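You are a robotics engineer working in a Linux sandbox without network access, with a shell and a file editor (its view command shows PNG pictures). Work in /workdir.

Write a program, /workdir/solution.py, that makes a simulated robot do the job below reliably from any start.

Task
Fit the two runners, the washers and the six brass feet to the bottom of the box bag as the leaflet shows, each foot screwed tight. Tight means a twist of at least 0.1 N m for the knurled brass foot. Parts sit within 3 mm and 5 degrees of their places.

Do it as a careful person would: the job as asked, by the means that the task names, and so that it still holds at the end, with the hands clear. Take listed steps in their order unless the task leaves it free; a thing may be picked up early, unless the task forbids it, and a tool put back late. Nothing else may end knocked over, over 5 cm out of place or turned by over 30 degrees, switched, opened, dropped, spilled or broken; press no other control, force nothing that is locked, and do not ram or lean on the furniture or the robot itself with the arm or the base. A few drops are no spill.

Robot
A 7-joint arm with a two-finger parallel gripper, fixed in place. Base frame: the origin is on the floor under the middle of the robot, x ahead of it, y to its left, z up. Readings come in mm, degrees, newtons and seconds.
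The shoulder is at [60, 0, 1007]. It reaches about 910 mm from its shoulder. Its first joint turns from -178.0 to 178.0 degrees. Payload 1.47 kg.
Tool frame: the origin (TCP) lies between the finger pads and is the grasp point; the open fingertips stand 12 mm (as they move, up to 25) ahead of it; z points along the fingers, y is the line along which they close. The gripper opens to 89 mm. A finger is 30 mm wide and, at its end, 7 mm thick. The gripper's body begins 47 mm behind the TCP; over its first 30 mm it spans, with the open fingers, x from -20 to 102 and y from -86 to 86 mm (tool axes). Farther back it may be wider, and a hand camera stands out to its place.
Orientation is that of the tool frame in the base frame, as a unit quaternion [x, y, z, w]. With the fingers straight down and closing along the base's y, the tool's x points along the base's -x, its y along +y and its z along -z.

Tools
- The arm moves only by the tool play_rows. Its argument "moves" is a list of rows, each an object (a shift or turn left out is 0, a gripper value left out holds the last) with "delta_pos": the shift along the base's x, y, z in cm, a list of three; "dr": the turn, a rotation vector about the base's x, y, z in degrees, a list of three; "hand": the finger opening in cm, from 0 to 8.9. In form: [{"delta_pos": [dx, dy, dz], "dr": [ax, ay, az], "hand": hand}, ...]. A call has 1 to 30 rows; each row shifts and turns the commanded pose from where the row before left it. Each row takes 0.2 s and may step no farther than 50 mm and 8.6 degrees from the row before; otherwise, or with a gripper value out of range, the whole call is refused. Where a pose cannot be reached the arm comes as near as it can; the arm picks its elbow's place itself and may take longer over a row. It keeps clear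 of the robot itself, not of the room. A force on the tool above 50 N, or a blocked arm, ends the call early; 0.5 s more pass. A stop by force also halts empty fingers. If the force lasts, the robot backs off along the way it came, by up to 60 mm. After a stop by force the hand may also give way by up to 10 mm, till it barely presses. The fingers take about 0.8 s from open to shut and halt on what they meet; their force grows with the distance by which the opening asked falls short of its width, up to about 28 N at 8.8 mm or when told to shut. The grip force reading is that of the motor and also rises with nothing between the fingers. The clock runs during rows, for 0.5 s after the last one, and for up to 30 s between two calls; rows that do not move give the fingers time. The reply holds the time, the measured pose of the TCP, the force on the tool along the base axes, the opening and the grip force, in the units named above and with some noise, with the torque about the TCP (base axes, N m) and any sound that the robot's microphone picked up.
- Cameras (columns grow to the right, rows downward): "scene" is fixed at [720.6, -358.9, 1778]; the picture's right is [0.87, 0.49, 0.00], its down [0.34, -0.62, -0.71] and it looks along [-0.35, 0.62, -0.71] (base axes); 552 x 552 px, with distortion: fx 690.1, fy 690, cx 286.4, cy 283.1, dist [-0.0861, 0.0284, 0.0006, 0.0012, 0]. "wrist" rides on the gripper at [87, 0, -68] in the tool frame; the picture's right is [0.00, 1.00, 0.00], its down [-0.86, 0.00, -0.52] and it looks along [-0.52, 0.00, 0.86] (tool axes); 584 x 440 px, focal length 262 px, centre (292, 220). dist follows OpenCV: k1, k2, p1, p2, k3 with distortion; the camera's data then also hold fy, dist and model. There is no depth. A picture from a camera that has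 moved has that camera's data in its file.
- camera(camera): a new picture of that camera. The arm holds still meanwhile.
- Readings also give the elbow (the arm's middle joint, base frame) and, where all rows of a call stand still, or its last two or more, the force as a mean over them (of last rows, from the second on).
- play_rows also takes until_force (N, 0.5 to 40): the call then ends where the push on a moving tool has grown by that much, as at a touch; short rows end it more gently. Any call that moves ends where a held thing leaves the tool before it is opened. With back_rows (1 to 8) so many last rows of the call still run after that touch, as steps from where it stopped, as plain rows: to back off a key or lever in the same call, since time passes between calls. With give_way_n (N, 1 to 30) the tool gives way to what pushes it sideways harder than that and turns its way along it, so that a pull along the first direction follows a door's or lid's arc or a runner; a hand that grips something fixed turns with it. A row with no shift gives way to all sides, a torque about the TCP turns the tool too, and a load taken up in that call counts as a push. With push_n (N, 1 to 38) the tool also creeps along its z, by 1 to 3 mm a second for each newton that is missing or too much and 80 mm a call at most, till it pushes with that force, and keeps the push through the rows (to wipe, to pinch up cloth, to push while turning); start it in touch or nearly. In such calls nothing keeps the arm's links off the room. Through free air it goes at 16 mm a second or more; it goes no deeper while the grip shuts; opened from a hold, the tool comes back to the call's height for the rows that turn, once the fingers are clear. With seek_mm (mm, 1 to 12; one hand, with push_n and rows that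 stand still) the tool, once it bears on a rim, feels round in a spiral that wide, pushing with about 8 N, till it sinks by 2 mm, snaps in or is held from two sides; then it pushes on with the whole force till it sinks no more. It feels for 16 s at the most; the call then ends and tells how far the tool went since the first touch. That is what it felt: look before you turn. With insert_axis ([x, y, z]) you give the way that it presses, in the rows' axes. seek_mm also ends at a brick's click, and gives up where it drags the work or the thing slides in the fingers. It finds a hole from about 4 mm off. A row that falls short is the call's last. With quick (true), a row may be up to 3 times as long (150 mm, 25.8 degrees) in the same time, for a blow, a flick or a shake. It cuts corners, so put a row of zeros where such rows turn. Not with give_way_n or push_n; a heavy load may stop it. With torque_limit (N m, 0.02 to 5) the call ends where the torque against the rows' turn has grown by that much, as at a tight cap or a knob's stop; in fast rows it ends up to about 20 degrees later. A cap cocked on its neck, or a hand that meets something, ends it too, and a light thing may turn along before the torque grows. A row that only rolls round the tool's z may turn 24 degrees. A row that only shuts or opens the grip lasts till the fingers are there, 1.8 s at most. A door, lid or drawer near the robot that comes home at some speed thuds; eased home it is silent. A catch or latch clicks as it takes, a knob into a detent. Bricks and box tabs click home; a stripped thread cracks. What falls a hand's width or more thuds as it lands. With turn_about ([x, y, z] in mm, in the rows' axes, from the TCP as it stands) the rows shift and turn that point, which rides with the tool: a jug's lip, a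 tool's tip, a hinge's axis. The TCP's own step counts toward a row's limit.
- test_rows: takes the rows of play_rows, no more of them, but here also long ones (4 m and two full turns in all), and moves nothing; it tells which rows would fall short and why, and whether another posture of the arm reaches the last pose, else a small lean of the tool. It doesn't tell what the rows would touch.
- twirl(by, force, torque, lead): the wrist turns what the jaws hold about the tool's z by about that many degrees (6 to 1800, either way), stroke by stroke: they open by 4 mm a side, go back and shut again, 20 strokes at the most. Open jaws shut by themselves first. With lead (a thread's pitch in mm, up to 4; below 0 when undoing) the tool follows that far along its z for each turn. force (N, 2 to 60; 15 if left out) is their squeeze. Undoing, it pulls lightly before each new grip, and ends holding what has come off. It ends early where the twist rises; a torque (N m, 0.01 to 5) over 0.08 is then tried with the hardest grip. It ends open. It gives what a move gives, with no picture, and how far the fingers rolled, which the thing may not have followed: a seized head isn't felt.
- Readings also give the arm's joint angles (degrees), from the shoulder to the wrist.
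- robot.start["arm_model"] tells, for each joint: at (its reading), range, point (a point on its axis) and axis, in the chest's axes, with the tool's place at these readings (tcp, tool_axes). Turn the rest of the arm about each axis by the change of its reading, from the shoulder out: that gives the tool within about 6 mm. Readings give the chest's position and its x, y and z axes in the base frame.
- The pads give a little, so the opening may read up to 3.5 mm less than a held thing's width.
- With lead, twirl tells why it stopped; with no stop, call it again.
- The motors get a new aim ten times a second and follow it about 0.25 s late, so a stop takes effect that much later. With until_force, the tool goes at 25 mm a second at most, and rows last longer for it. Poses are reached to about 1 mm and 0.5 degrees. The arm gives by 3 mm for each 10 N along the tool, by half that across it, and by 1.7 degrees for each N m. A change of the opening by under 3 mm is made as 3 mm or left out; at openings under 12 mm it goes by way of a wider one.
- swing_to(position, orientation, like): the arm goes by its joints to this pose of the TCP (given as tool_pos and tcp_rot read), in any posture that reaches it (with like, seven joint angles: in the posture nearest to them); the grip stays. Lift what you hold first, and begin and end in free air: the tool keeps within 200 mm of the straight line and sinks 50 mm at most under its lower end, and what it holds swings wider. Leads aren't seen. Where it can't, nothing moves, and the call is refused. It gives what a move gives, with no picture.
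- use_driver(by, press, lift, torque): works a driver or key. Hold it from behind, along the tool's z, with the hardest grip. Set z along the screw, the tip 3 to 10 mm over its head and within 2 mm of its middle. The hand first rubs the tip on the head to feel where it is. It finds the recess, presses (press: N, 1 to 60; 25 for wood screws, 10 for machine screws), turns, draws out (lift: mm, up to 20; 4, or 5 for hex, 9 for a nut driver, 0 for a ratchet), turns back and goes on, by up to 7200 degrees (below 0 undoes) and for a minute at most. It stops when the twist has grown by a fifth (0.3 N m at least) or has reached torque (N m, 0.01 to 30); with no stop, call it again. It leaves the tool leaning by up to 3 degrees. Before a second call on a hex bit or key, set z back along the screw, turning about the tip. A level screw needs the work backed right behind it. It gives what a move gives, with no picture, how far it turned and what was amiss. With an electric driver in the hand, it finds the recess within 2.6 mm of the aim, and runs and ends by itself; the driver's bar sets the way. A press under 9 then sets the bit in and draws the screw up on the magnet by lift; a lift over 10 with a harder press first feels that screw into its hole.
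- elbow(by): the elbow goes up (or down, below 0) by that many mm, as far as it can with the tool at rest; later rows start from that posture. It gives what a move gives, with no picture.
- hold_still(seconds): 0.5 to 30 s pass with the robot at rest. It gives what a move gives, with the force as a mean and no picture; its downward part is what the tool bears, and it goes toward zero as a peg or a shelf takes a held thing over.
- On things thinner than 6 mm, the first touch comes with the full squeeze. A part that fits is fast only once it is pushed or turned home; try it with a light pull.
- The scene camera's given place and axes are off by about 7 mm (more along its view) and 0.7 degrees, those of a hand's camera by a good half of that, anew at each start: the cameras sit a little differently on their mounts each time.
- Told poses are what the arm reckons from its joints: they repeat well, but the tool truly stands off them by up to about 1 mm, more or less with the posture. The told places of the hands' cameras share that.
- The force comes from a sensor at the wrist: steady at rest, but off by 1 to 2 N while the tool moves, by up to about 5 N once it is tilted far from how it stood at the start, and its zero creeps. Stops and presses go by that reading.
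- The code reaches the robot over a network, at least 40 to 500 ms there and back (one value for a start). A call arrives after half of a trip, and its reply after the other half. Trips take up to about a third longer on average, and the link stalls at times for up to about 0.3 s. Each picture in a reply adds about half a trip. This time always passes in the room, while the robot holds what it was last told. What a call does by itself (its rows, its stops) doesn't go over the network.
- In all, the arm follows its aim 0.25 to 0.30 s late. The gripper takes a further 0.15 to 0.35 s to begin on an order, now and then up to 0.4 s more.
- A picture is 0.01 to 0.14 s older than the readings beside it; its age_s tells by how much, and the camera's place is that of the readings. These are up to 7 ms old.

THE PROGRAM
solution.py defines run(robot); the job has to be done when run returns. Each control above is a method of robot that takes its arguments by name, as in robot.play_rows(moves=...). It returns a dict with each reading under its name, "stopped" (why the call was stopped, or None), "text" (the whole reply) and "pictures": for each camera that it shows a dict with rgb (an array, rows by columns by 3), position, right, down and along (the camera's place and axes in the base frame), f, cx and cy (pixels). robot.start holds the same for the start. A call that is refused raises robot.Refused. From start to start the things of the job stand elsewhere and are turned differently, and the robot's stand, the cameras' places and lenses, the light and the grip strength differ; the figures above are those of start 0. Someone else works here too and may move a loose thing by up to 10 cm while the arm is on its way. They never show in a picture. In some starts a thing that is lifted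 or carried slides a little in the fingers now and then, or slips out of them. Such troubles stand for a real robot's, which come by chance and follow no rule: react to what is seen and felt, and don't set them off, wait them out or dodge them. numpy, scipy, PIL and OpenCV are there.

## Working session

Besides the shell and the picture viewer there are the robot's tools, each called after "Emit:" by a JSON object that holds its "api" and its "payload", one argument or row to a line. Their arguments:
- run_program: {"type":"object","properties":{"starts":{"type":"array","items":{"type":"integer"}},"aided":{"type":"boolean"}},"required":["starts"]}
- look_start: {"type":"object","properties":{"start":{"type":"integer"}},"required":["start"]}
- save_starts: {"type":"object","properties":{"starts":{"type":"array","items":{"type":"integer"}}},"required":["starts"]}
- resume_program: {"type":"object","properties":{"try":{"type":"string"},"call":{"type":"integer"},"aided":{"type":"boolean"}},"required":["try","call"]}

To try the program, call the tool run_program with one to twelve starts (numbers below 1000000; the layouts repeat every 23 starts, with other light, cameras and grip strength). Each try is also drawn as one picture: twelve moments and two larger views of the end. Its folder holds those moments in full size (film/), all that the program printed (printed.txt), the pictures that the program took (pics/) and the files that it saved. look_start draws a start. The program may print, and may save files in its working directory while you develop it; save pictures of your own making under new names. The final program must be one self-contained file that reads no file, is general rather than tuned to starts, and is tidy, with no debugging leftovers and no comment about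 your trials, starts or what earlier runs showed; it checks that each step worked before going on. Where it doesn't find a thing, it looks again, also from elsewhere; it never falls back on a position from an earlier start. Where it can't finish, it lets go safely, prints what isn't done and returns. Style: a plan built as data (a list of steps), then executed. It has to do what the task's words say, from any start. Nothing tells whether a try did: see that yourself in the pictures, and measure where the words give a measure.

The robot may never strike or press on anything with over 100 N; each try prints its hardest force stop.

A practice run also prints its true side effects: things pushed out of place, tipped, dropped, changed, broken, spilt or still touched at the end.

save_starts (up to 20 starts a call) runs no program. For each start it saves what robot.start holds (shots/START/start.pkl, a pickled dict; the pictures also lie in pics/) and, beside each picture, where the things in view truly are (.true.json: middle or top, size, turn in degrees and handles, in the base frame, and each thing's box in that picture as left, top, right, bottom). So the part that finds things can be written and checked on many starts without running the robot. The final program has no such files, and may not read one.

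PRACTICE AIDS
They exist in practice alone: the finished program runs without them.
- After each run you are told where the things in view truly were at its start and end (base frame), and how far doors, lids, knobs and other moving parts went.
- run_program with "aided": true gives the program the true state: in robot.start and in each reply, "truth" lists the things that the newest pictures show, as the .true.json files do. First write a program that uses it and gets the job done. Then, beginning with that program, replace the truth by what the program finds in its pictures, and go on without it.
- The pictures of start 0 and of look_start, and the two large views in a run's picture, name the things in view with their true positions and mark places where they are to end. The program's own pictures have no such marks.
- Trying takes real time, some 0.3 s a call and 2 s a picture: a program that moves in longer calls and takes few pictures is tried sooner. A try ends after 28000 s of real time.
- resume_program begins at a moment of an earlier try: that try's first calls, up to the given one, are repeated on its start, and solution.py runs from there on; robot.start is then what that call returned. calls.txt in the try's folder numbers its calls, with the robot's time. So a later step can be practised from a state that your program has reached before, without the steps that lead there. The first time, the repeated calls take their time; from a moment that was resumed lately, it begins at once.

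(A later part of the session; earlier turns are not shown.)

View /workdir/dev/m1.png

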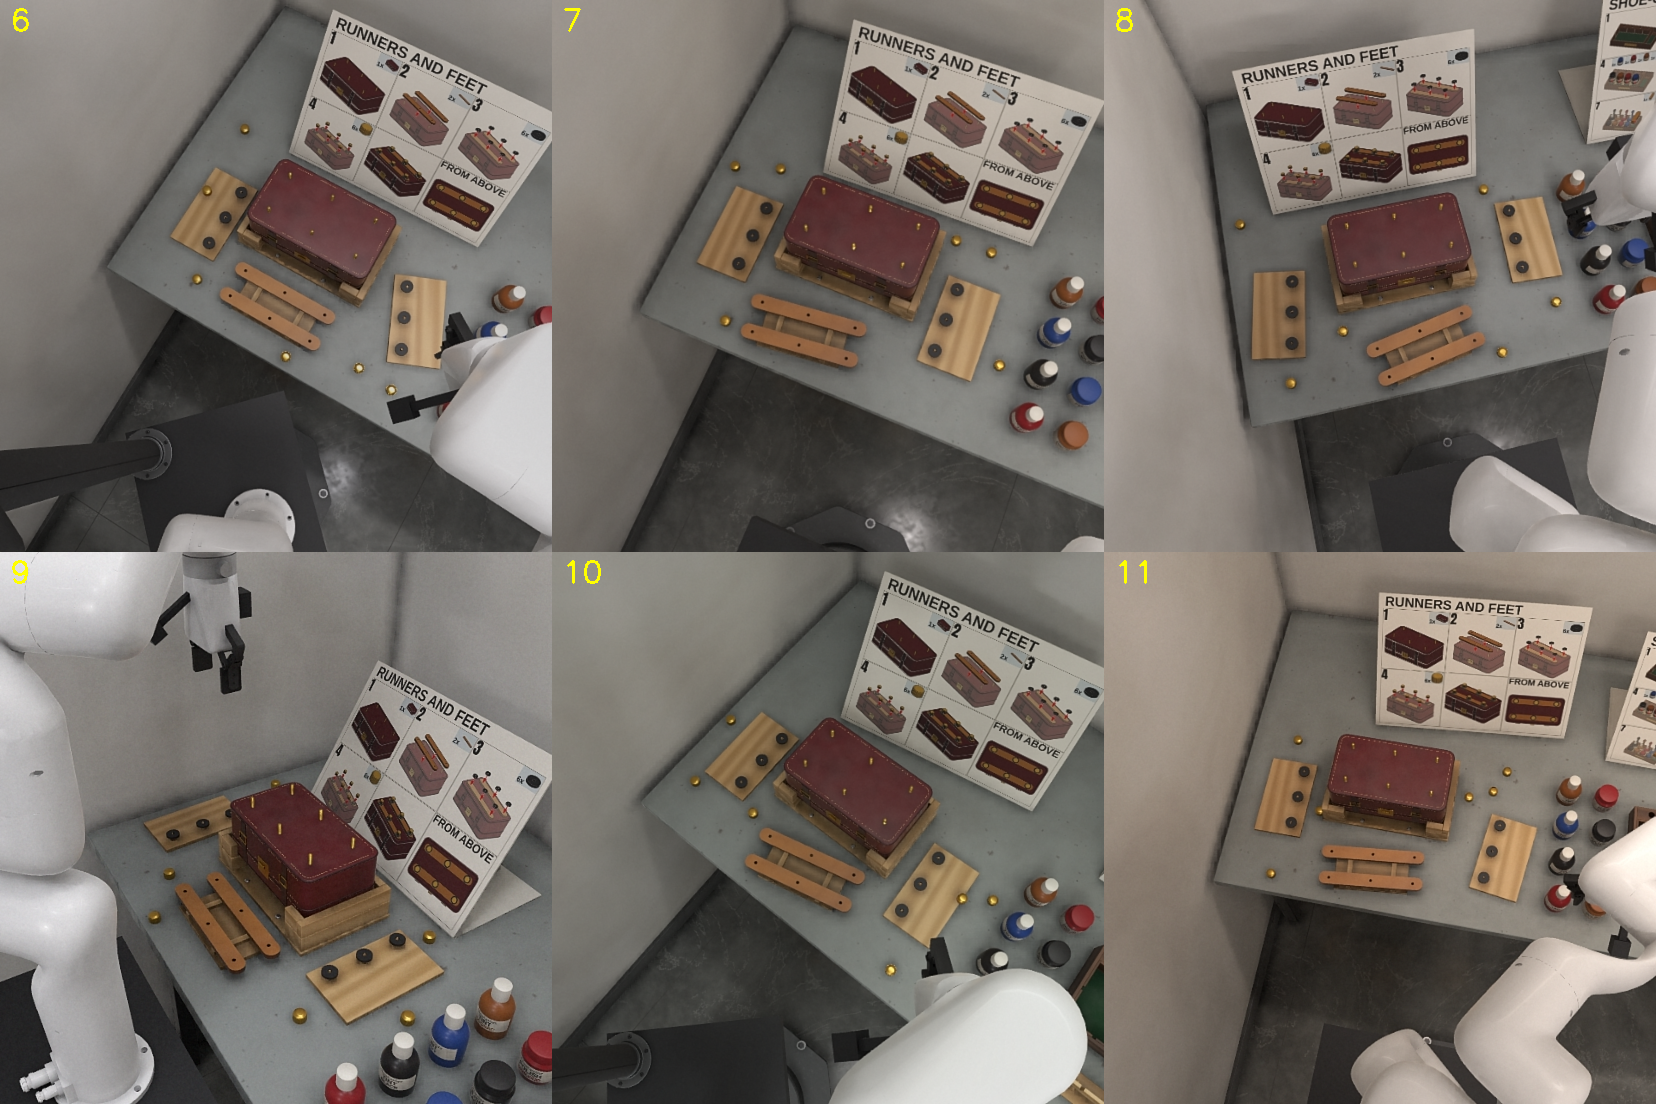

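View /workdir/dev/m2.png

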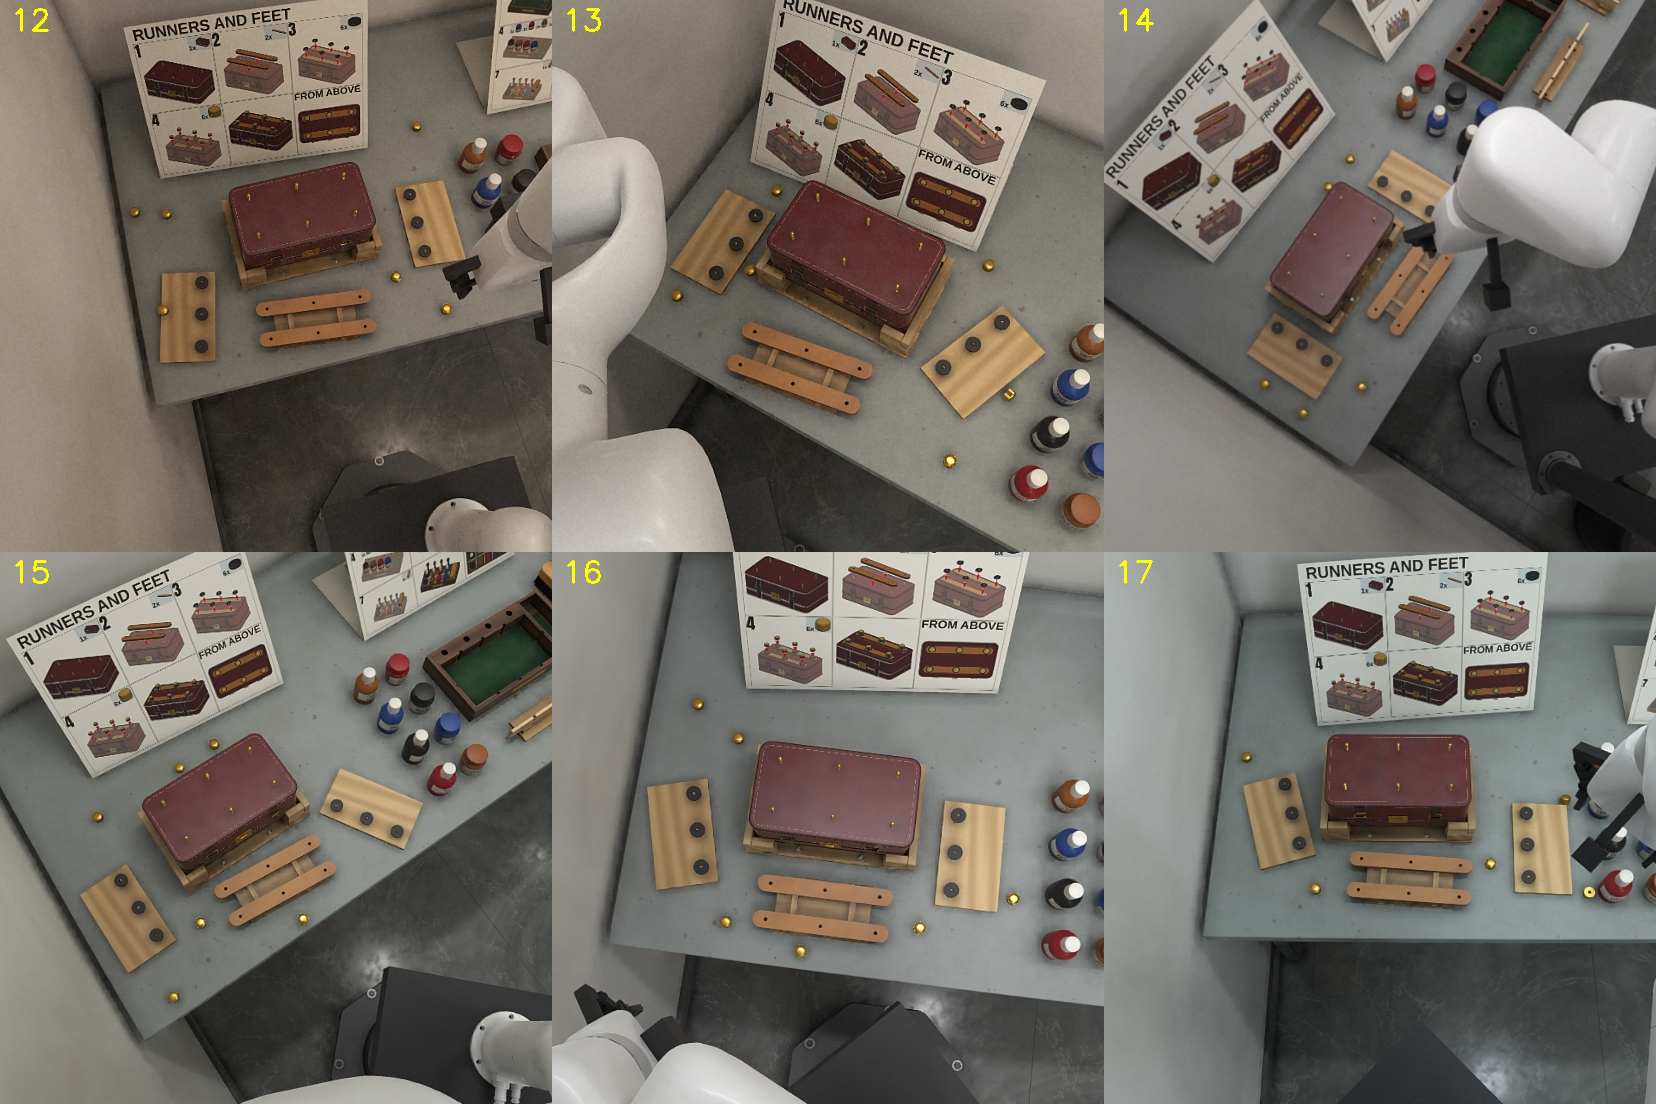

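View /workdir/dev/m3.png

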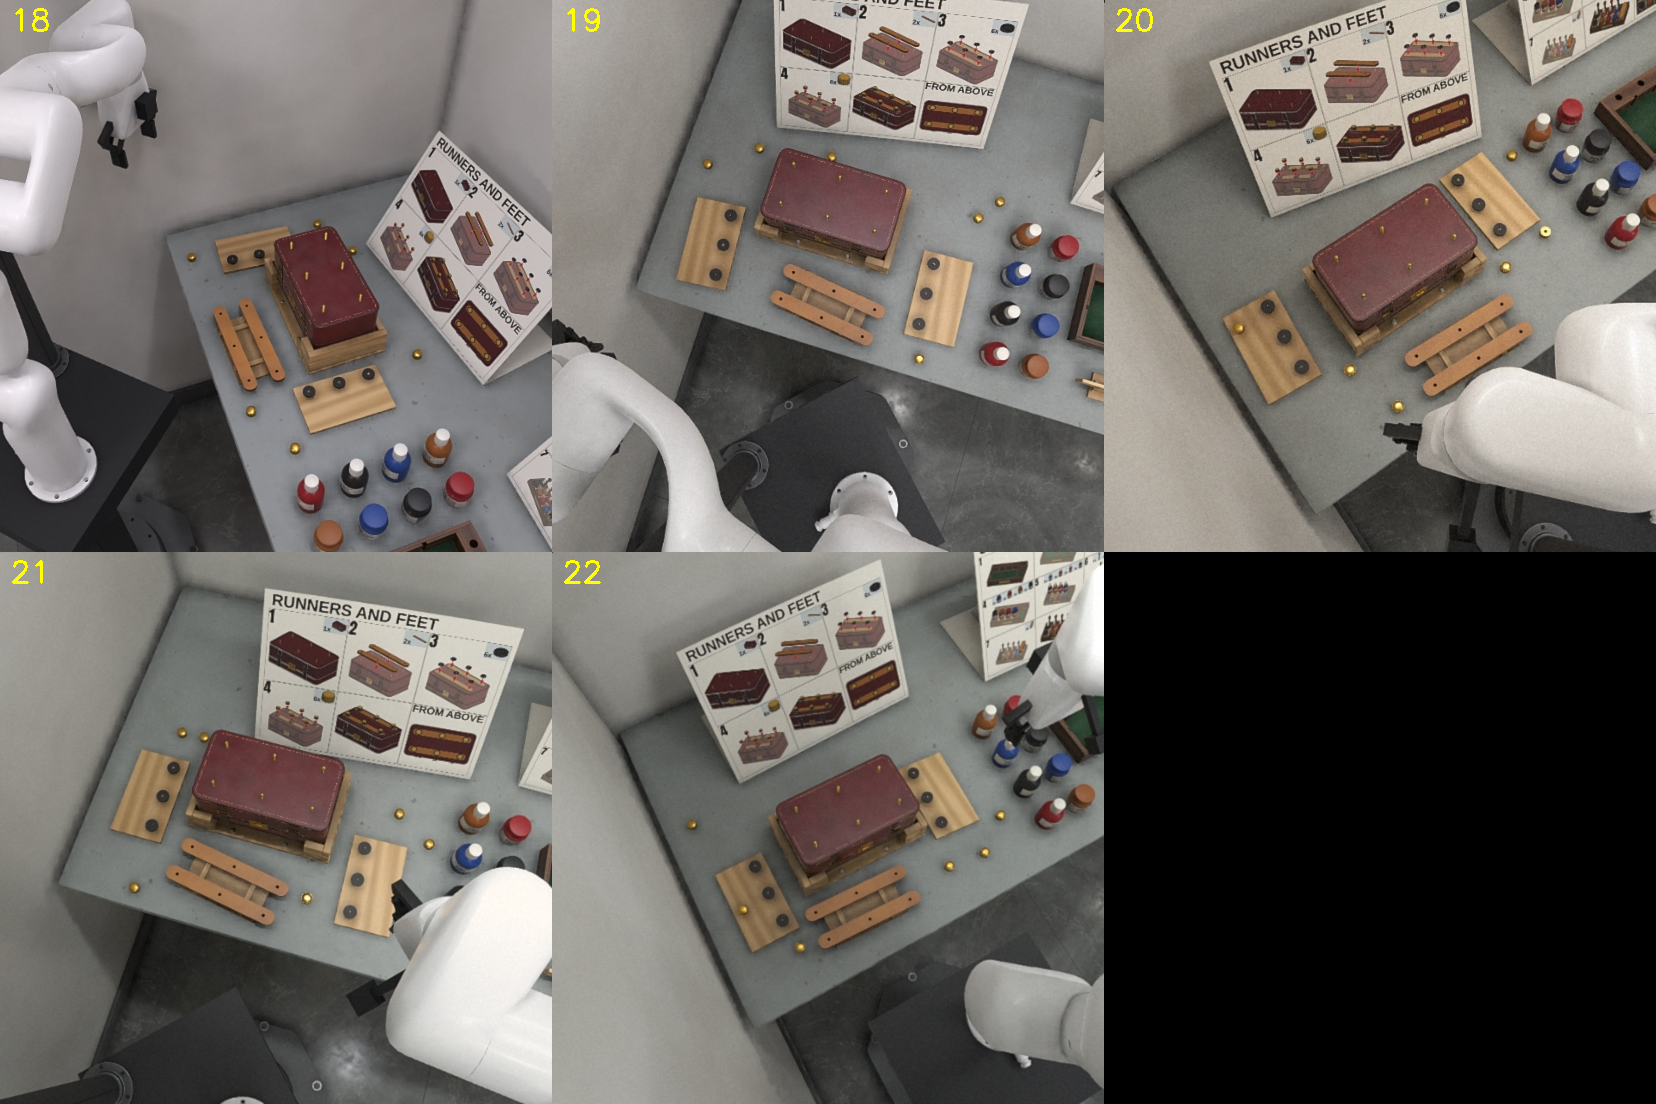

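```bash
cd /workdir; cat > dev/lst2.py <<'E'
import json,pickle,cv2,numpy as np
rows=[]
for s in range(23):
    t=json.load(open(f'shots/{s}/pics/000_scene.true.json'))['things']
    d=pickle.load(open(f'shots/{s}/start.pkl','rb'))
    im=cv2.copyMakeBorder(d['pictures']['scene']['rgb'],20,20,20,20,0)
    print(s,[(x['tilt'],x['centre'][2], [k for k in x if k not in('name','centre','size','yaw','tilt','foot_top_z','box')]) for x in t if 'foot' in x['name']])
    r=[]
    for x in t:
        if 'foot' in x['name'] and 'box' in x:
            b=x['box'];cx=(b[0]+b[2])//2+20;cy=(b[1]+b[3])//2+20
            r.append(cv2.resize(im[cy-12:cy+12,cx-12:cx+12],(120,120),interpolation=cv2.INTER_CUBIC))
    while len(r)<6: r.append(np.zeros((120,120,3),np.uint8))
    rows.append(np.hstack(r))
rows.append(rows[-1]*0)
cv2.imwrite('dev/feet.png',np.hstack([np.vstack(rows[:12]),np.vstack(rows[12:])])[...,::-1])
d=pickle.load(open(f'shots/13/start.pkl','rb'))
cv2.imwrite('dev/leaf.png',cv2.resize(d['pictures']['scene']['rgb'][0:270,190:510],None,fx=4,fy=4,interpolation=cv2.INTER_CUBIC)[...,::-1])
E
python3 dev/lst2.py
```

```text
0 [(0, 747.0, []), (0, 747.0, []), (0, 747.0, []), (0, 747.0, []), (0, 747.0, []), (0, 747.0, [])]
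1 [(0, 747.0, []), (0, 747.0, []), (0, 747.0, []), (0, 747.0, []), (0, 747.0, []), (0, 747.0, [])]
2 [(0, 747.0, []), (0, 747.0, []), (0, 747.0, []), (0, 747.0, []), (0, 747.0, [])]
3 [(0, 747.0, []), (0, 747.0, []), (0, 747.0, []), (0, 747.0, []), (0, 747.0, []), (0, 747.0, [])]
4 [(0, 747.0, []), (0, 747.0, []), (0, 747.0, []), (0, 747.0, []), (0, 747.0, []), (0, 747.0, [])]
5 [(0, 747.0, []), (0, 747.0, []), (0, 747.0, []), (0, 747.0, []), (0, 747.0, [])]
6 [(0, 747.0, []), (0, 747.0, []), (0, 755.0, []), (0, 747.0, []), (0, 747.0, []), (0, 747.0, [])]
7 [(0, 747.0, []), (0, 747.0, []), (0, 747.0, []), (0, 747.0, []), (0, 747.0, []), (0, 747.0, [])]
8 [(0, 747.0, []), (0, 747.0, []), (0, 747.0, []), (0, 747.0, []), (0, 747.0, []), (0, 747.0, [])]
9 [(0, 747.0, []), (0, 747.0, []), (0, 747.0, []), (0, 747.0, []), (0, 747.0, []), (0, 747.0, [])]
10 [(0, 747.0, []), (0, 747.0, []), (0, 747.0, []), (0, 747.0, []), (0, 755.0, []), (0, 747.0, [])]
11 [(0, 747.0, []), (0, 747.0, []), (0, 747.0, []), (0, 747.0, []), (0, 747.0, []), (0, 747.0, [])]
12 [(0, 747.0, []), (0, 747.0, []), (0, 755.0, []), (0, 747.0, []), (0, 747.0, []), (0, 747.0, [])]
13 [(0, 747.0, []), (0, 747.0, []), (0, 747.0, []), (87, 749.0, []), (0, 747.0, []), (0, 747.0, [])]
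14 [(0, 747.0, []), (0, 747.0, []), (0, 747.0, []), (0, 747.0, []), (0, 747.0, []), (0, 747.0, [])]
15 [(0, 747.0, []), (0, 747.0, []), (0, 747.0, []), (0, 747.0, []), (0, 747.0, []), (0, 747.0, [])]
16 [(0, 747.0, []), (0, 747.0, []), (0, 747.0, []), (0, 747.0, []), (0, 747.0, []), (0, 747.0, [])]
17 [(0, 747.0, []), (0, 747.0, []), (0, 747.0, []), (180, 747.0, []), (29, 750.0, [])]
18 [(0, 747.0, []), (0, 747.0, []), (0, 747.0, []), (0, 747.0, []), (0, 747.0, []), (0, 747.0, [])]
19 [(0, 747.0, []), (0, 747.0, []), (0, 747.0, []), (0, 747.0, []), (0, 747.0, []), (0, 747.0, [])]
20 [(0, 747.0, []), (0, 755.0, []), (0, 747.0, []), (0, 747.0, []), (180, 747.0, []), (0, 747.0, [])]
21 [(0, 747.0, []), (0, 747.0, []), (0, 747.0, []), (0, 747.0, []), (0, 747.0, []), (0, 747.0, [])]
22 [(0, 755.0, []), (0, 747.0, []), (0, 747.0, []), (0, 747.0, []), (0, 747.0, []), (0, 747.0, [])]
```

View /workdir/dev/feet.png

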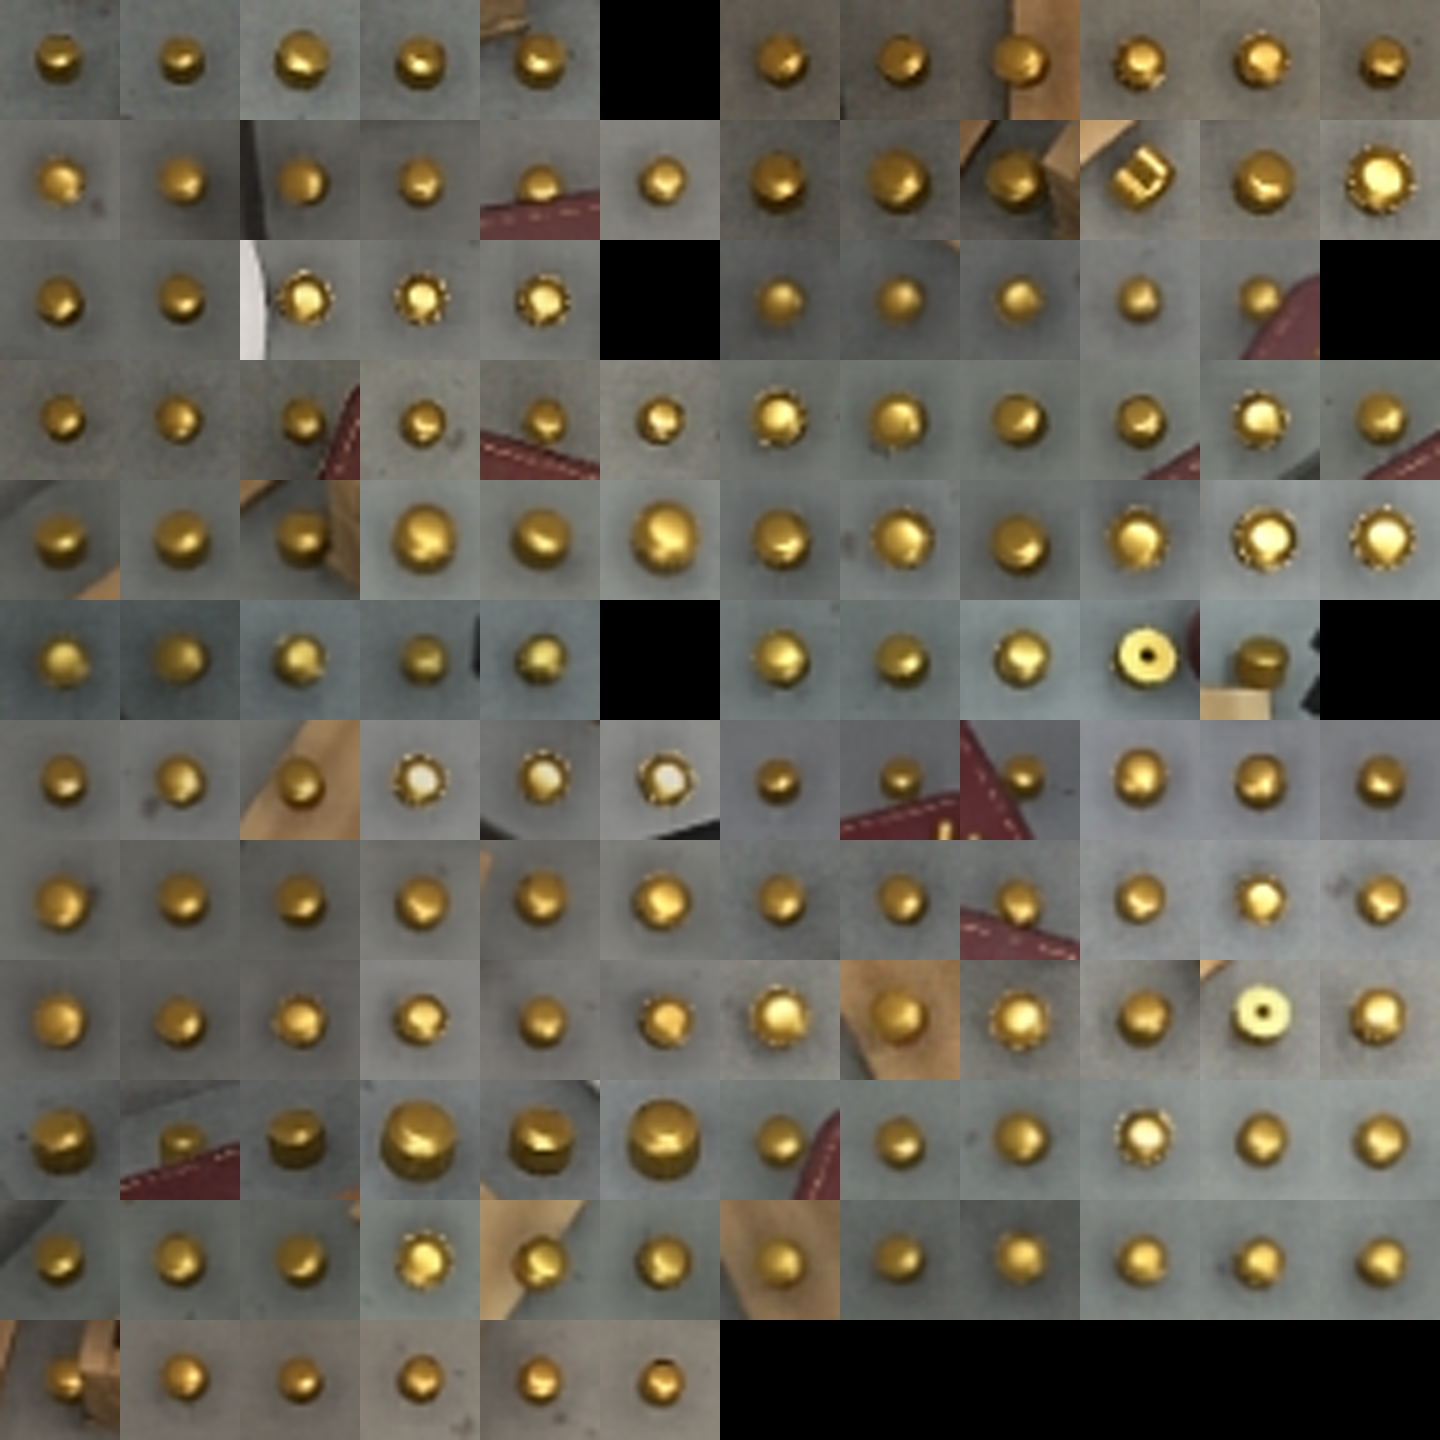

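View /workdir/dev/leaf.png

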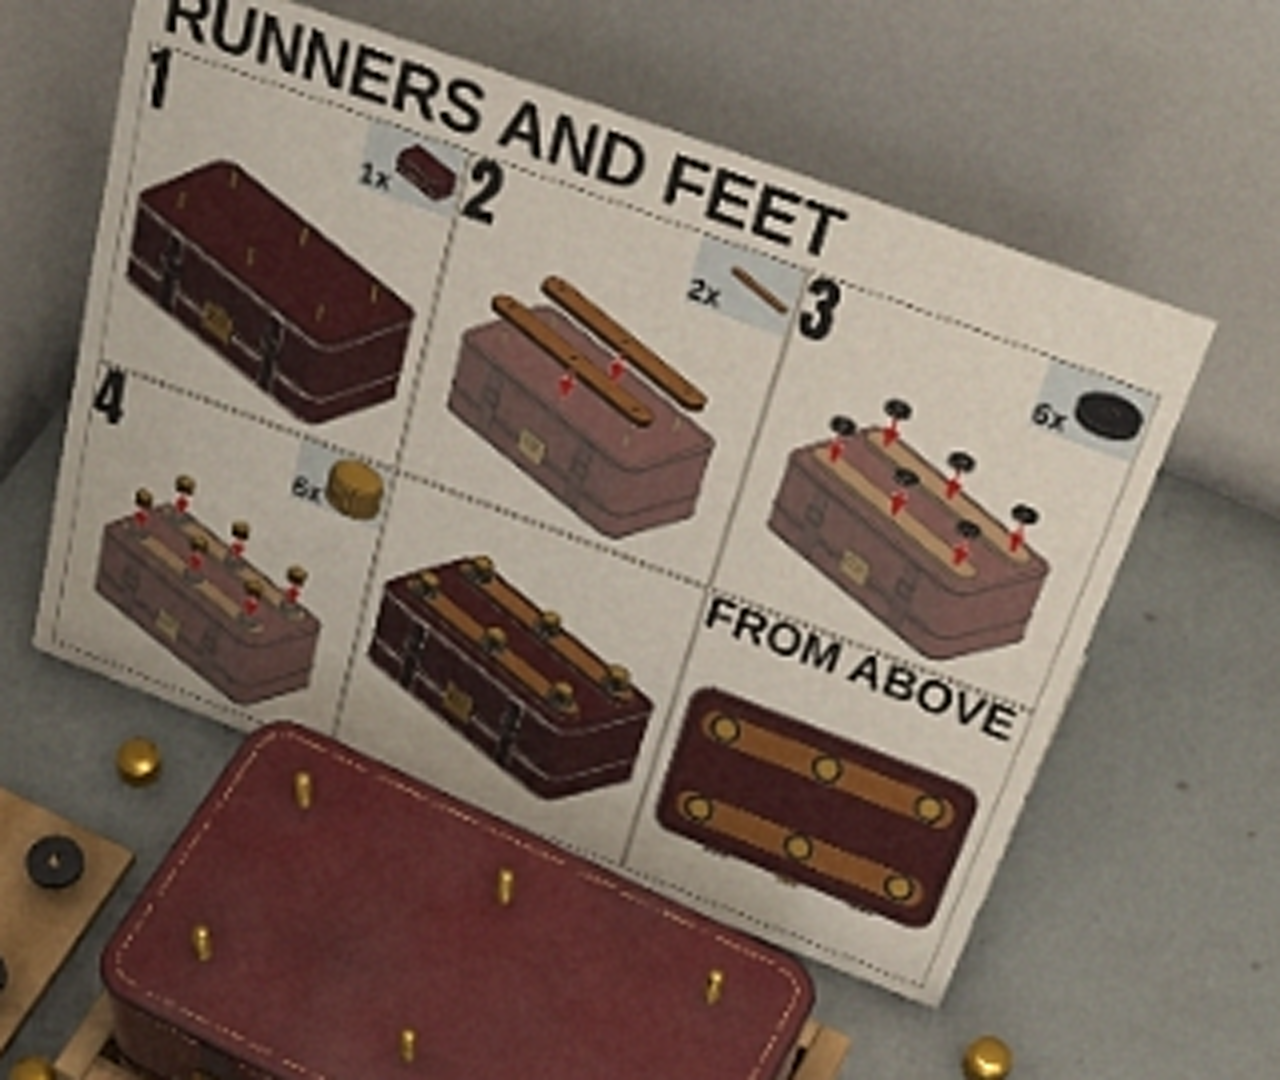

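```bash
cd /workdir; cat > dev/base.py <<'E'
import numpy as np, pickle, time
from scipy.spatial.transform import Rotation as Rot
DOWN=Rot.from_quat([0,1,0,0])
def down(yaw): return Rot.from_euler('z',yaw,degrees=True)*DOWN
class Arm:
    def __init__(s,robot):
        s.r=robot; s.last=robot.start; s.log=[]
    @property
    def p(s): return np.array(s.last['tool_pos'],float)
    @property
    def R(s): return Rot.from_quat(s.last['tcp_rot'])
    def call(s,name,show=True,**k):
        r=getattr(s.r,name)(**k)
        if 'tool_pos' in r: s.last=r
        if show: print(name,{a:b for a,b in k.items() if a!='moves'},len(k.get('moves',[])),'->',r['text'].replace('\n',' | ').split('| elbow')[0], '|STOP', r['stopped'], list(r.get('pictures',{})))
        return r
    def go(s,p,R=None,hand=None,step=40,turn=8,show=True,**k):
        R=s.R if R is None else R
        d=np.array(p,float)-s.p; rv=(R*s.R.inv()).as_rotvec(degrees=True)
        n=max(1,int(np.ceil(np.linalg.norm(d)/step)),int(np.ceil(np.linalg.norm(rv)/turn)))
        row={'delta_pos':(d/n/10).tolist(),'dr':(rv/n).tolist()}
        if hand is not None: row['hand']=hand/10
        while n>0:
            r=s.call('play_rows',show=show,moves=[row]*min(n,30),**k); n-=30
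        return r
    def pic(s,tag,cam='wrist'):
        r=s.r.camera(camera=cam)
        if 'tool_pos' in r: s.last=r
        s.log.append((tag,dict(r)))
        return r['pictures'][cam]
    def save(s):
        pickle.dump(s.log,open('log.pkl','wb'))
E
cat dev/base.py > solution.py; cat >> solution.py <<'E'
def run(robot):
    a=Arm(robot)
    try:
        print(robot.start['truth'] if 'truth' in robot.start else None)
        bag=np.array([651,175.]); 
        r=a.go([560,175,1050],down(0)); print(r['text']); print(r.keys())
        r=a.go([560,175,1050],down(0))
        a.pic('over'); print(a.last['text']); print(a.last.keys())
        a.go([640,175,930],down(0)); a.pic('bag0')
        a.go([651,175,930],down(90)); a.pic('bag90')
        a.go([651,175,930],down(0)); 
        a.go([651,175,930],down(-90)); a.pic('bag-90')
        a.go([616,175,905],down(-90),hand=30); a.pic('bag-90low')
        a.go([616,175,905],down(0),hand=0); a.pic('bag0low')
        a.go([616,175,950],down(0),hand=50)
        a.go([453,206,950],down(-103)); 
        a.go([453,206,810],down(-103)); a.pic('runner')
        a.go([453,206,780],down(-103)); a.pic('runner2')
        a.go([453,206,950],down(-103)); 
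        a.go([549,-20,950],down(0)); 
        a.go([549,-20,790],down(0)); a.pic('washer')
        a.go([549,-20,950],down(0)); 
        a.go([481,-102,950],down(0)); 
        a.go([481,-102,790],down(0)); a.pic('foot')
        a.go([481,-102,950],down(0)); 
    finally: a.save()
E
```

```text
(no output)
```

Emit:
{"api": "run_program", "payload": {
  "starts": [2],
  "aided": true
}}

```text
start 2: the program ran to its end; ended at 37 s after 29 calls; force stops 0; side effects: none; picture: runs/003_start2/film.png
truly, at the start (base frame, mm): tan leather runner middle [453.0, 206.0, 759.0], turned -103.0 degrees; tan leather runner middle [507.0, 193.0, 759.0], turned -103.0 degrees; black washer middle [526.0, 369.0, 758.0], turned -80.0 degrees; black washer middle [585.0, 379.0, 758.0], turned -80.0 degrees; black washer middle [644.0, 390.0, 758.0], turned -80.0 degrees; black washer middle [549.0, -20.0, 758.0], turned -90.0 degrees; black washer middle [609.0, -20.0, 758.0], turned -90.0 degrees; black washer middle [669.0, -20.0, 758.0], turned -90.0 degrees; knurled brass foot middle [702.0, 400.0, 747.0], turned 27.0 degrees; knurled brass foot middle [793.0, 361.0, 747.0], turned 52.0 degrees; knurled brass foot middle [481.0, -102.0, 747.0], turned -20.0 degrees; knurled brass foot middle [533.0, 52.0, 747.0], turned -130.0 degrees; knurled brass foot middle [550.0, -134.0, 747.0], turned -46.0 degrees; runner rest middle [480.0, 200.0, 747.0], turned -103.0 degrees; red tint bottle middle [484.0, -194.0, 782.0], turned -94.0 degrees; upturned box bag middle [651.0, 175.0, 816.0], turned -90.0 degrees
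truly, at the end (base frame, mm): tan leather runner middle [453.0, 206.0, 759.0], turned -103.0 degrees; tan leather runner middle [507.0, 193.0, 759.0], turned -103.0 degrees; black washer middle [526.0, 369.0, 758.0], turned -80.0 degrees; black washer middle [585.0, 379.0, 758.0], turned -80.0 degrees; black washer middle [644.0, 390.0, 758.0], turned -80.0 degrees; black washer middle [549.0, -20.0, 758.0], turned -90.0 degrees; black washer middle [609.0, -20.0, 758.0], turned -90.0 degrees; black washer middle [669.0, -20.0, 758.0], turned -90.0 degrees; knurled brass foot middle [702.0, 400.0, 747.0], turned 27.0 degrees; knurled brass foot middle [793.0, 361.0, 747.0], turned 52.0 degrees; knurled brass foot middle [481.0, -102.0, 747.0], turned -20.0 degrees; knurled brass foot middle [533.0, 52.0, 747.0], turned -130.0 degrees; knurled brass foot middle [550.0, -134.0, 747.0], turned -46.0 degrees; red tint bottle middle [484.0, -194.0, 782.0], turned -94.0 degrees; black tint bottle middle [563.0, -194.0, 782.0], turned -70.0 degrees; fittings board middle [609.0, -47.0, 751.0], turned -90.0 degrees
4, 206.1, 809.2] | tcp_rot: [0.783, 0.622, -0.002, -0.003] | ft_force: [0.0, 0.3, 0.0] | wrist_torque: [-0.04, 0.0, 0.01] | grip_width: 49.6 | finger_force: 0.1 | joint angles: [130.8, -84.0, -84.9, 126.4, -81.7, 90.6, 0.5]  |STOP None []
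play_rows {} 1 -> t: 24.6 | tool_pos: [452.3, 206.2, 780.5] | tcp_rot: [0.782, 0.623, 0.0, -0.002] | ft_force: [0.2, -0.1, -0.1] | wrist_torque: [0.03, 0.04, 0.0] | grip_width: 49.6 | finger_force: 0.0 | joint angles: [130.7, -84.9, -88.9, 127.3, -85.1, 87.7, 0.8]  |STOP None []
play_rows {} 5 -> t: 26.4 | tool_pos: [452.7, 206.1, 950.1] | tcp_rot: [0.782, 0.623, 0.0, 0.003] | ft_force: [0.0, 0.1, 0.3] | wrist_torque: [-0.01, -0.01, 0.0] | grip_width: 49.6 | finger_force: 0.0 | joint angles: [133.0, -75.3, -68.4, 118.0, -66.8, 101.4, -0.9]  |STOP None []
play_rows {} 13 -> t: 29.6 | tool_pos: [550.0, -20.3, 949.6] | tcp_rot: [-0.003, 1.0, 0.0, 0.0] | ft_force: [-0.1, 0.1, 0.0] | wrist_torque: [0.0, -0.01, 0.0] | grip_width: 49.6 | finger_force: 0.0 | joint angles: [116.8, -89.5, -62.3, 107.1, -80.6, 116.2, -134.0]  |STOP None []
play_rows {} 4 -> t: 31.0 | tool_pos: [548.8, -20.1, 790.1] | tcp_rot: [0.003, 1.0, -0.001, -0.002] | ft_force: [-0.1, 0.1, 0.1] | wrist_torque: [-0.01, -0.02, 0.0] | grip_width: 49.6 | finger_force: 0.0 | joint angles: [108.9, -97.1, -81.8, 117.1, -92.6, 100.7, -134.3]  |STOP None []
play_rows {} 4 -> t: 32.6 | tool_pos: [549.1, -19.5, 951.0] | tcp_rot: [-0.001, 1.0, 0.0, 0.003] | ft_force: [0.0, 0.1, 0.0] | wrist_torque: [-0.01, 0.0, 0.0] | grip_width: 49.6 | finger_force: 0.1 | joint angles: [114.4, -85.1, -65.2, 107.7, -77.2, 111.6, -134.4]  |STOP None []
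play_rows {} 3 -> t: 33.8 | tool_pos: [480.3, -101.7, 948.8] | tcp_rot: [-0.002, 1.0, 0.003, -0.001] | ft_force: [-0.4, 0.0, -0.2] | wrist_torque: [-0.01, -0.05, 0.0] | grip_width: 49.6 | finger_force: 0.0 | joint angles: [97.1, -90.1, -61.0, 119.0, -74.7, 115.0, -140.7]  |STOP None []
play_rows {} 4 -> t: 35.2 | tool_pos: [481.9, -102.3, 790.7] | tcp_rot: [0.004, 1.0, -0.002, -0.003] | ft_force: [-0.1, 0.3, 0.0] | wrist_torque: [-0.03, -0.02, 0.0] | grip_width: 49.6 | finger_force: 0.1 | joint angles: [89.0, -95.0, -83.3, 128.9, -89.7, 98.7, -142.0]  |STOP None []
play_rows {} 4 -> t: 36.9 | tool_pos: [480.8, -101.9, 949.9] | tcp_rot: [-0.001, 1.0, 0.0, 0.002] | ft_force: [0.1, 0.3, -0.1] | wrist_torque: [-0.04, 0.01, 0.0] | grip_width: 49.6 | finger_force: 0.1 | joint angles: [94.1, -84.5, -63.7, 119.5, -71.5, 109.5, -142.0]  |STOP None []
```

```bash
cd /workdir; ls runs/003_start2 runs/003_start2/pics; cut -c1-420 runs/003_start2/printed.txt | sed -n 2,50p; cat runs/003_start2/calls.txt | head -8
```

```text
runs/003_start2:
calls.txt
film
film.png
log.pkl
pics
printed.txt
solution.py

runs/003_start2/pics:
000_scene.json
000_scene.png
000_wrist.json
000_wrist.png
003_wrist.json
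003_wrist.png
005_wrist.json
005_wrist.png
008_wrist.json
008_wrist.png
012_wrist.json
012_wrist.png
014_wrist.json
014_wrist.png
016_wrist.json
016_wrist.png
021_wrist.json
021_wrist.png
024_wrist.json
024_wrist.png
029_wrist.json
029_wrist.png
033_wrist.json
033_wrist.png
play_rows {} 6 -> t: 1.8 | tool_pos: [559.3, 175.5, 1050.9] | tcp_rot: [0.001, 1.0, -0.001, -0.002] | ft_force: [0.1, 0.1, 0.4] | wrist_torque: [-0.01, 0.0, 0.01] | grip_width: 89.0 | finger_force: 0.0 | joint angles: [140.9, -25.0, -106.4, 89.6, -24.0, 83.8, -144.1]  |STOP None []
t: 1.8
tool_pos: [559.3, 175.5, 1050.9]
tcp_rot: [0.001, 1.0, -0.001, -0.002]
ft_force: [0.1, 0.1, 0.4]
wrist_torque: [-0.01, 0.0, 0.01]
grip_width: 89.0
finger_force: 0.0
joint angles: [140.9, -25.0, -106.4, 89.6, -24.0, 83.8, -144.1]
elbow: [197.9, -47.1, 1266.2]
joints allow a turn about the tool's z of: [330.0, -50.0]
chest position: [0.0, 0.1, 1007.1]
chest axes: [[1.0, 0.0001, 0.0], [-0.0001, 1.0, 0.0], [0.0, 0.0, 1.0]]
dict_keys(['stopped', 'text', 't', 'tool_pos', 'tcp_rot', 'ft_force', 'wrist_torque', 'grip_width', 'finger_force', 'joint angles', 'elbow', "joints allow a turn about the tool's z of", 'chest position', 'chest axes', 'truth', 'pictures'])
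play_rows {} 1 -> t: 2.8 | tool_pos: [560.5, 175.0, 1049.7] | tcp_rot: [0.0, 1.0, 0.0, 0.0] | ft_force: [0.2, 0.1, 0.4] | wrist_torque: [-0.02, 0.02, 0.0] | grip_width: 89.0 | finger_force: 0.0 | joint angles: [140.6, -25.0, -106.2, 89.9, -24.1, 83.3, -144.1]  |STOP None []
t: 2.8
tool_pos: [560.5, 175.0, 1049.7]
tcp_rot: [0.0, 1.0, 0.0, 0.0]
ft_force: [0.2, 0.1, 0.4]
wrist_torque: [-0.02, 0.02, 0.0]
grip_width: 89.0
finger_force: 0.0
joint angles: [140.6, -25.0, -106.2, 89.9, -24.1, 83.3, -144.1]
elbow: [197.9, -48.2, 1266.1]
joints allow a turn about the tool's z of: [330.0, -50.0]
chest position: [0.0, 0.1, 1007.1]
chest axes: [[1.0, 0.0, 0.0001], [0.0, 1.0, 0.0], [-0.0001, 0.0, 1.0]]
dict_keys(['stopped', 'text', 't', 'tool_pos', 'tcp_rot', 'ft_force', 'wrist_torque', 'grip_width', 'finger_force', 'joint angles', 'elbow', "joints allow a turn about the tool's z of", 'chest position', 'chest axes', 'truth', 'pictures'])
play_rows {} 4 -> t: 4.3 | tool_pos: [640.3, 175.4, 930.4] | tcp_rot: [0.0, 1.0, 0.001, 0.001] | ft_force: [0.0, 0.9, 0.6] | wrist_torque: [-0.1, -0.01, 0.0] | grip_width: 89.0 | finger_force: 0.1 | joint angles: [155.8, -42.7, -120.5, 83.1, -37.2, 75.2, -142.1]  |STOP None []
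play_rows {} 12 -> t: 7.3 | tool_pos: [645.6, 175.4, 929.2] | tcp_rot: [-0.399, 0.917, 0.001, 0.002] | ft_force: [0.0, 0.2, -0.1] | wrist_torque: [-0.02, 0.0, 0.0] | grip_width: 89.0 | finger_force: 0.2 | joint angles: [151.5, -81.1, -74.1, 78.1, -84.2, 107.1, -175.2]  |STOP None []
play_rows {} 6 -> t: 9.3 | tool_pos: [650.4, 174.8, 930.0] | tcp_rot: [-0.001, 1.0, 0.0, 0.002] | ft_force: [0.0, -0.1, 0.3] | wrist_torque: [0.03, 0.0, -0.01] | grip_width: 89.0 | finger_force: 0.2 | joint angles: [152.1, -79.6, -75.8, 76.6, -83.0, 106.0, -129.2]  |STOP None []
play_rows {} 12 -> t: 13.1 | tool_pos: [651.9, 174.6, 930.4] | tcp_rot: [0.708, 0.706, 0.002, -0.001] | ft_force: [0.2, 0.2, -0.1] | wrist_torque: [-0.02, 0.03, 0.0] | grip_width: 89.0 | finger_force: 0.2 | joint angles: [151.7, -77.4, -78.4, 76.1, -80.2, 103.8, -39.6]  |STOP None []
play_rows {} 2 -> t: 14.8 | tool_pos: [616.4, 175.0, 904.8] | tcp_rot: [0.708, 0.706, -0.001, 0.0] | ft_force: [0.2, 0.0, 0.1] | wrist_torque: [0.0, 0.03, 0.0] | grip_width: 29.4 | finger_force: 0.0 | joint angles: [145.5, -80.8, -77.5, 88.5, -80.8, 102.7, -33.8]  |STOP None []
play_rows {} 12 -> t: 17.9 | tool_pos: [616.3, 174.2, 905.2] | tcp_rot: [-0.001, 1.0, 0.001, -0.002] | ft_force: [-0.2, 0.2, 0.8] | wrist_torque: [0.0, 0.0, 0.0] | grip_width: 0.0 | finger_force: 22.8 | joint angles: [146.0, -83.2, -75.2, 88.4, -83.1, 105.0, -123.9]  |STOP None []
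play_rows {} 2 -> t: 19.1 | tool_pos: [616.4, 175.6, 949.7] | tcp_rot: [0.0, 1.0, 0.001, -0.002] | ft_force: [-0.3, -0.4, 0.1] | wrist_torque: [0.04, -0.06, 0.0] | grip_width: 49.6 | finger_force: 0.1 | joint angles: [148.2, -79.6, -72.1, 84.1, -80.8, 108.6, -124.6]  |STOP None []
play_rows {} 13 -> t: 22.3 | tool_pos: [452.0, 205.1, 949.9] | tcp_rot: [0.783, 0.622, -0.001, 0.002] | ft_force: [-0.7, 0.5, 0.1] | wrist_torque: [-0.05, -0.1, 0.0] | grip_width: 49.6 | finger_force: 0.1 | joint angles: [132.7, -75.1, -68.5, 118.1, -66.5, 101.2, -1.0]  |STOP None []
play_rows {} 4 -> t: 23.7 | tool_pos: [453.4, 206.1, 809.2] | tcp_rot: [0.783, 0.622, -0.002, -0.003] | ft_force: [0.0, 0.3, 0.0] | wrist_torque: [-0.04, 0.0, 0.01] | grip_width: 49.6 | finger_force: 0.1 | joint angles: [130.8, -84.0, -84.9, 126.4, -81.7, 90.6, 0.5]  |STOP None []
play_rows {} 1 -> t: 24.6 | tool_pos: [452.3, 206.2, 780.5] | tcp_rot: [0.782, 0.623, 0.0, -0.002] | ft_force: [0.2, -0.1, -0.1] | wrist_torque: [0.03, 0.04, 0.0] | grip_width: 49.6 | finger_force: 0.0 | joint angles: [130.7, -84.9, -88.9, 127.3, -85.1, 87.7, 0.8]  |STOP None []
play_rows {} 5 -> t: 26.4 | tool_pos: [452.7, 206.1, 950.1] | tcp_rot: [0.782, 0.623, 0.0, 0.003] | ft_force: [0.0, 0.1, 0.3] | wrist_torque: [-0.01, -0.01, 0.0] | grip_width: 49.6 | finger_force: 0.0 | joint angles: [133.0, -75.3, -68.4, 118.0, -66.8, 101.4, -0.9]  |STOP None []
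play_rows {} 13 -> t: 29.6 | tool_pos: [550.0, -20.3, 949.6] | tcp_rot: [-0.003, 1.0, 0.0, 0.0] | ft_force: [-0.1, 0.1, 0.0] | wrist_torque: [0.0, -0.01, 0.0] | grip_width: 49.6 | finger_force: 0.0 | joint angles: [116.8, -89.5, -62.3, 107.1, -80.6, 116.2, -134.0]  |STOP None []
play_rows {} 4 -> t: 31.0 | tool_pos: [548.8, -20.1, 790.1] | tcp_rot: [0.003, 1.0, -0.001, -0.002] | ft_force: [-0.1, 0.1, 0.1] | wrist_torque: [-0.01, -0.02, 0.0] | grip_width: 49.6 | finger_force: 0.0 | joint angles: [108.9, -97.1, -81.8, 117.1, -92.6, 100.7, -134.3]  |STOP None []
play_rows {} 4 -> t: 32.6 | tool_pos: [549.1, -19.5, 951.0] | tcp_rot: [-0.001, 1.0, 0.0, 0.003] | ft_force: [0.0, 0.1, 0.0] | wrist_torque: [-0.01, 0.0, 0.0] | grip_width: 49.6 | finger_force: 0.1 | joint angles: [114.4, -85.1, -65.2, 107.7, -77.2, 111.6, -134.4]  |STOP None []
play_rows {} 3 -> t: 33.8 | tool_pos: [480.3, -101.7, 948.8] | tcp_rot: [-0.002, 1.0, 0.003, -0.001] | ft_force: [-0.4, 0.0, -0.2] | wrist_torque: [-0.01, -0.05, 0.0] | grip_width: 49.6 | finger_force: 0.0 | joint angles: [97.1, -90.1, -61.0, 119.0, -74.7, 115.0, -140.7]  |STOP None []
play_rows {} 4 -> t: 35.2 | tool_pos: [481.9, -102.3, 790.7] | tcp_rot: [0.004, 1.0, -0.002, -0.003] | ft_force: [-0.1, 0.3, 0.0] | wrist_torque: [-0.03, -0.02, 0.0] | grip_width: 49.6 | finger_force: 0.1 | joint angles: [89.0, -95.0, -83.3, 128.9, -89.7, 98.7, -142.0]  |STOP None []
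play_rows {} 4 -> t: 36.9 | tool_pos: [480.8, -101.9, 949.9] | tcp_rot: [-0.001, 1.0, 0.0, 0.002] | ft_force: [0.1, 0.3, -0.1] | wrist_torque: [-0.04, 0.01, 0.0] | grip_width: 49.6 | finger_force: 0.1 | joint angles: [94.1, -84.5, -63.7, 119.5, -71.5, 109.5, -142.0]  |STOP None []
1 1.8 s play_rows
2 2.8 s play_rows
3 2.9 s camera
4 4.3 s play_rows
5 4.4 s camera
6 7.3 s play_rows
7 7.3 s camera
8 9.3 s play_rows
```

```bash
cd /workdir; cat > dev/show.py <<'E'
import sys,pickle,cv2,numpy as np,glob
def tile(ims,cols,scale=1):
    ims=[cv2.resize(i,None,fx=scale,fy=scale,interpolation=cv2.INTER_CUBIC) if scale!=1 else i for i in ims]
    h=max(i.shape[0] for i in ims); w=max(i.shape[1] for i in ims)
    ims=[cv2.copyMakeBorder(i,0,h-i.shape[0],0,w-i.shape[1],0) for i in ims]
    while len(ims)%cols: ims.append(ims[0]*0)
    return np.vstack([np.hstack(ims[i:i+cols]) for i in range(0,len(ims),cols)])
if __name__=='__main__':
    d=sys.argv[1]; cols=int(sys.argv[2]); sc=float(sys.argv[3]); names=sys.argv[4:]
    ims=[]
    for n in names:
        f=glob.glob(f'{d}/pics/{int(n):03d}_*.png')[-1]
        i=cv2.imread(f); cv2.putText(i,n,(5,20),0,.6,(0,255,255),2); ims.append(i)
    cv2.imwrite('dev/v.png',tile(ims,cols,sc))
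E
python3 dev/show.py runs/003_start2 3 1 3 5 8 12 14 16 21 24 29; python3 dev/show.py runs/003_start2 2 1.5 14 24 29 33; cp dev/v.png dev/v2.png;python3 dev/show.py runs/003_start2 3 1 3 5 8 12 16 21
```

```text
(no output)
```

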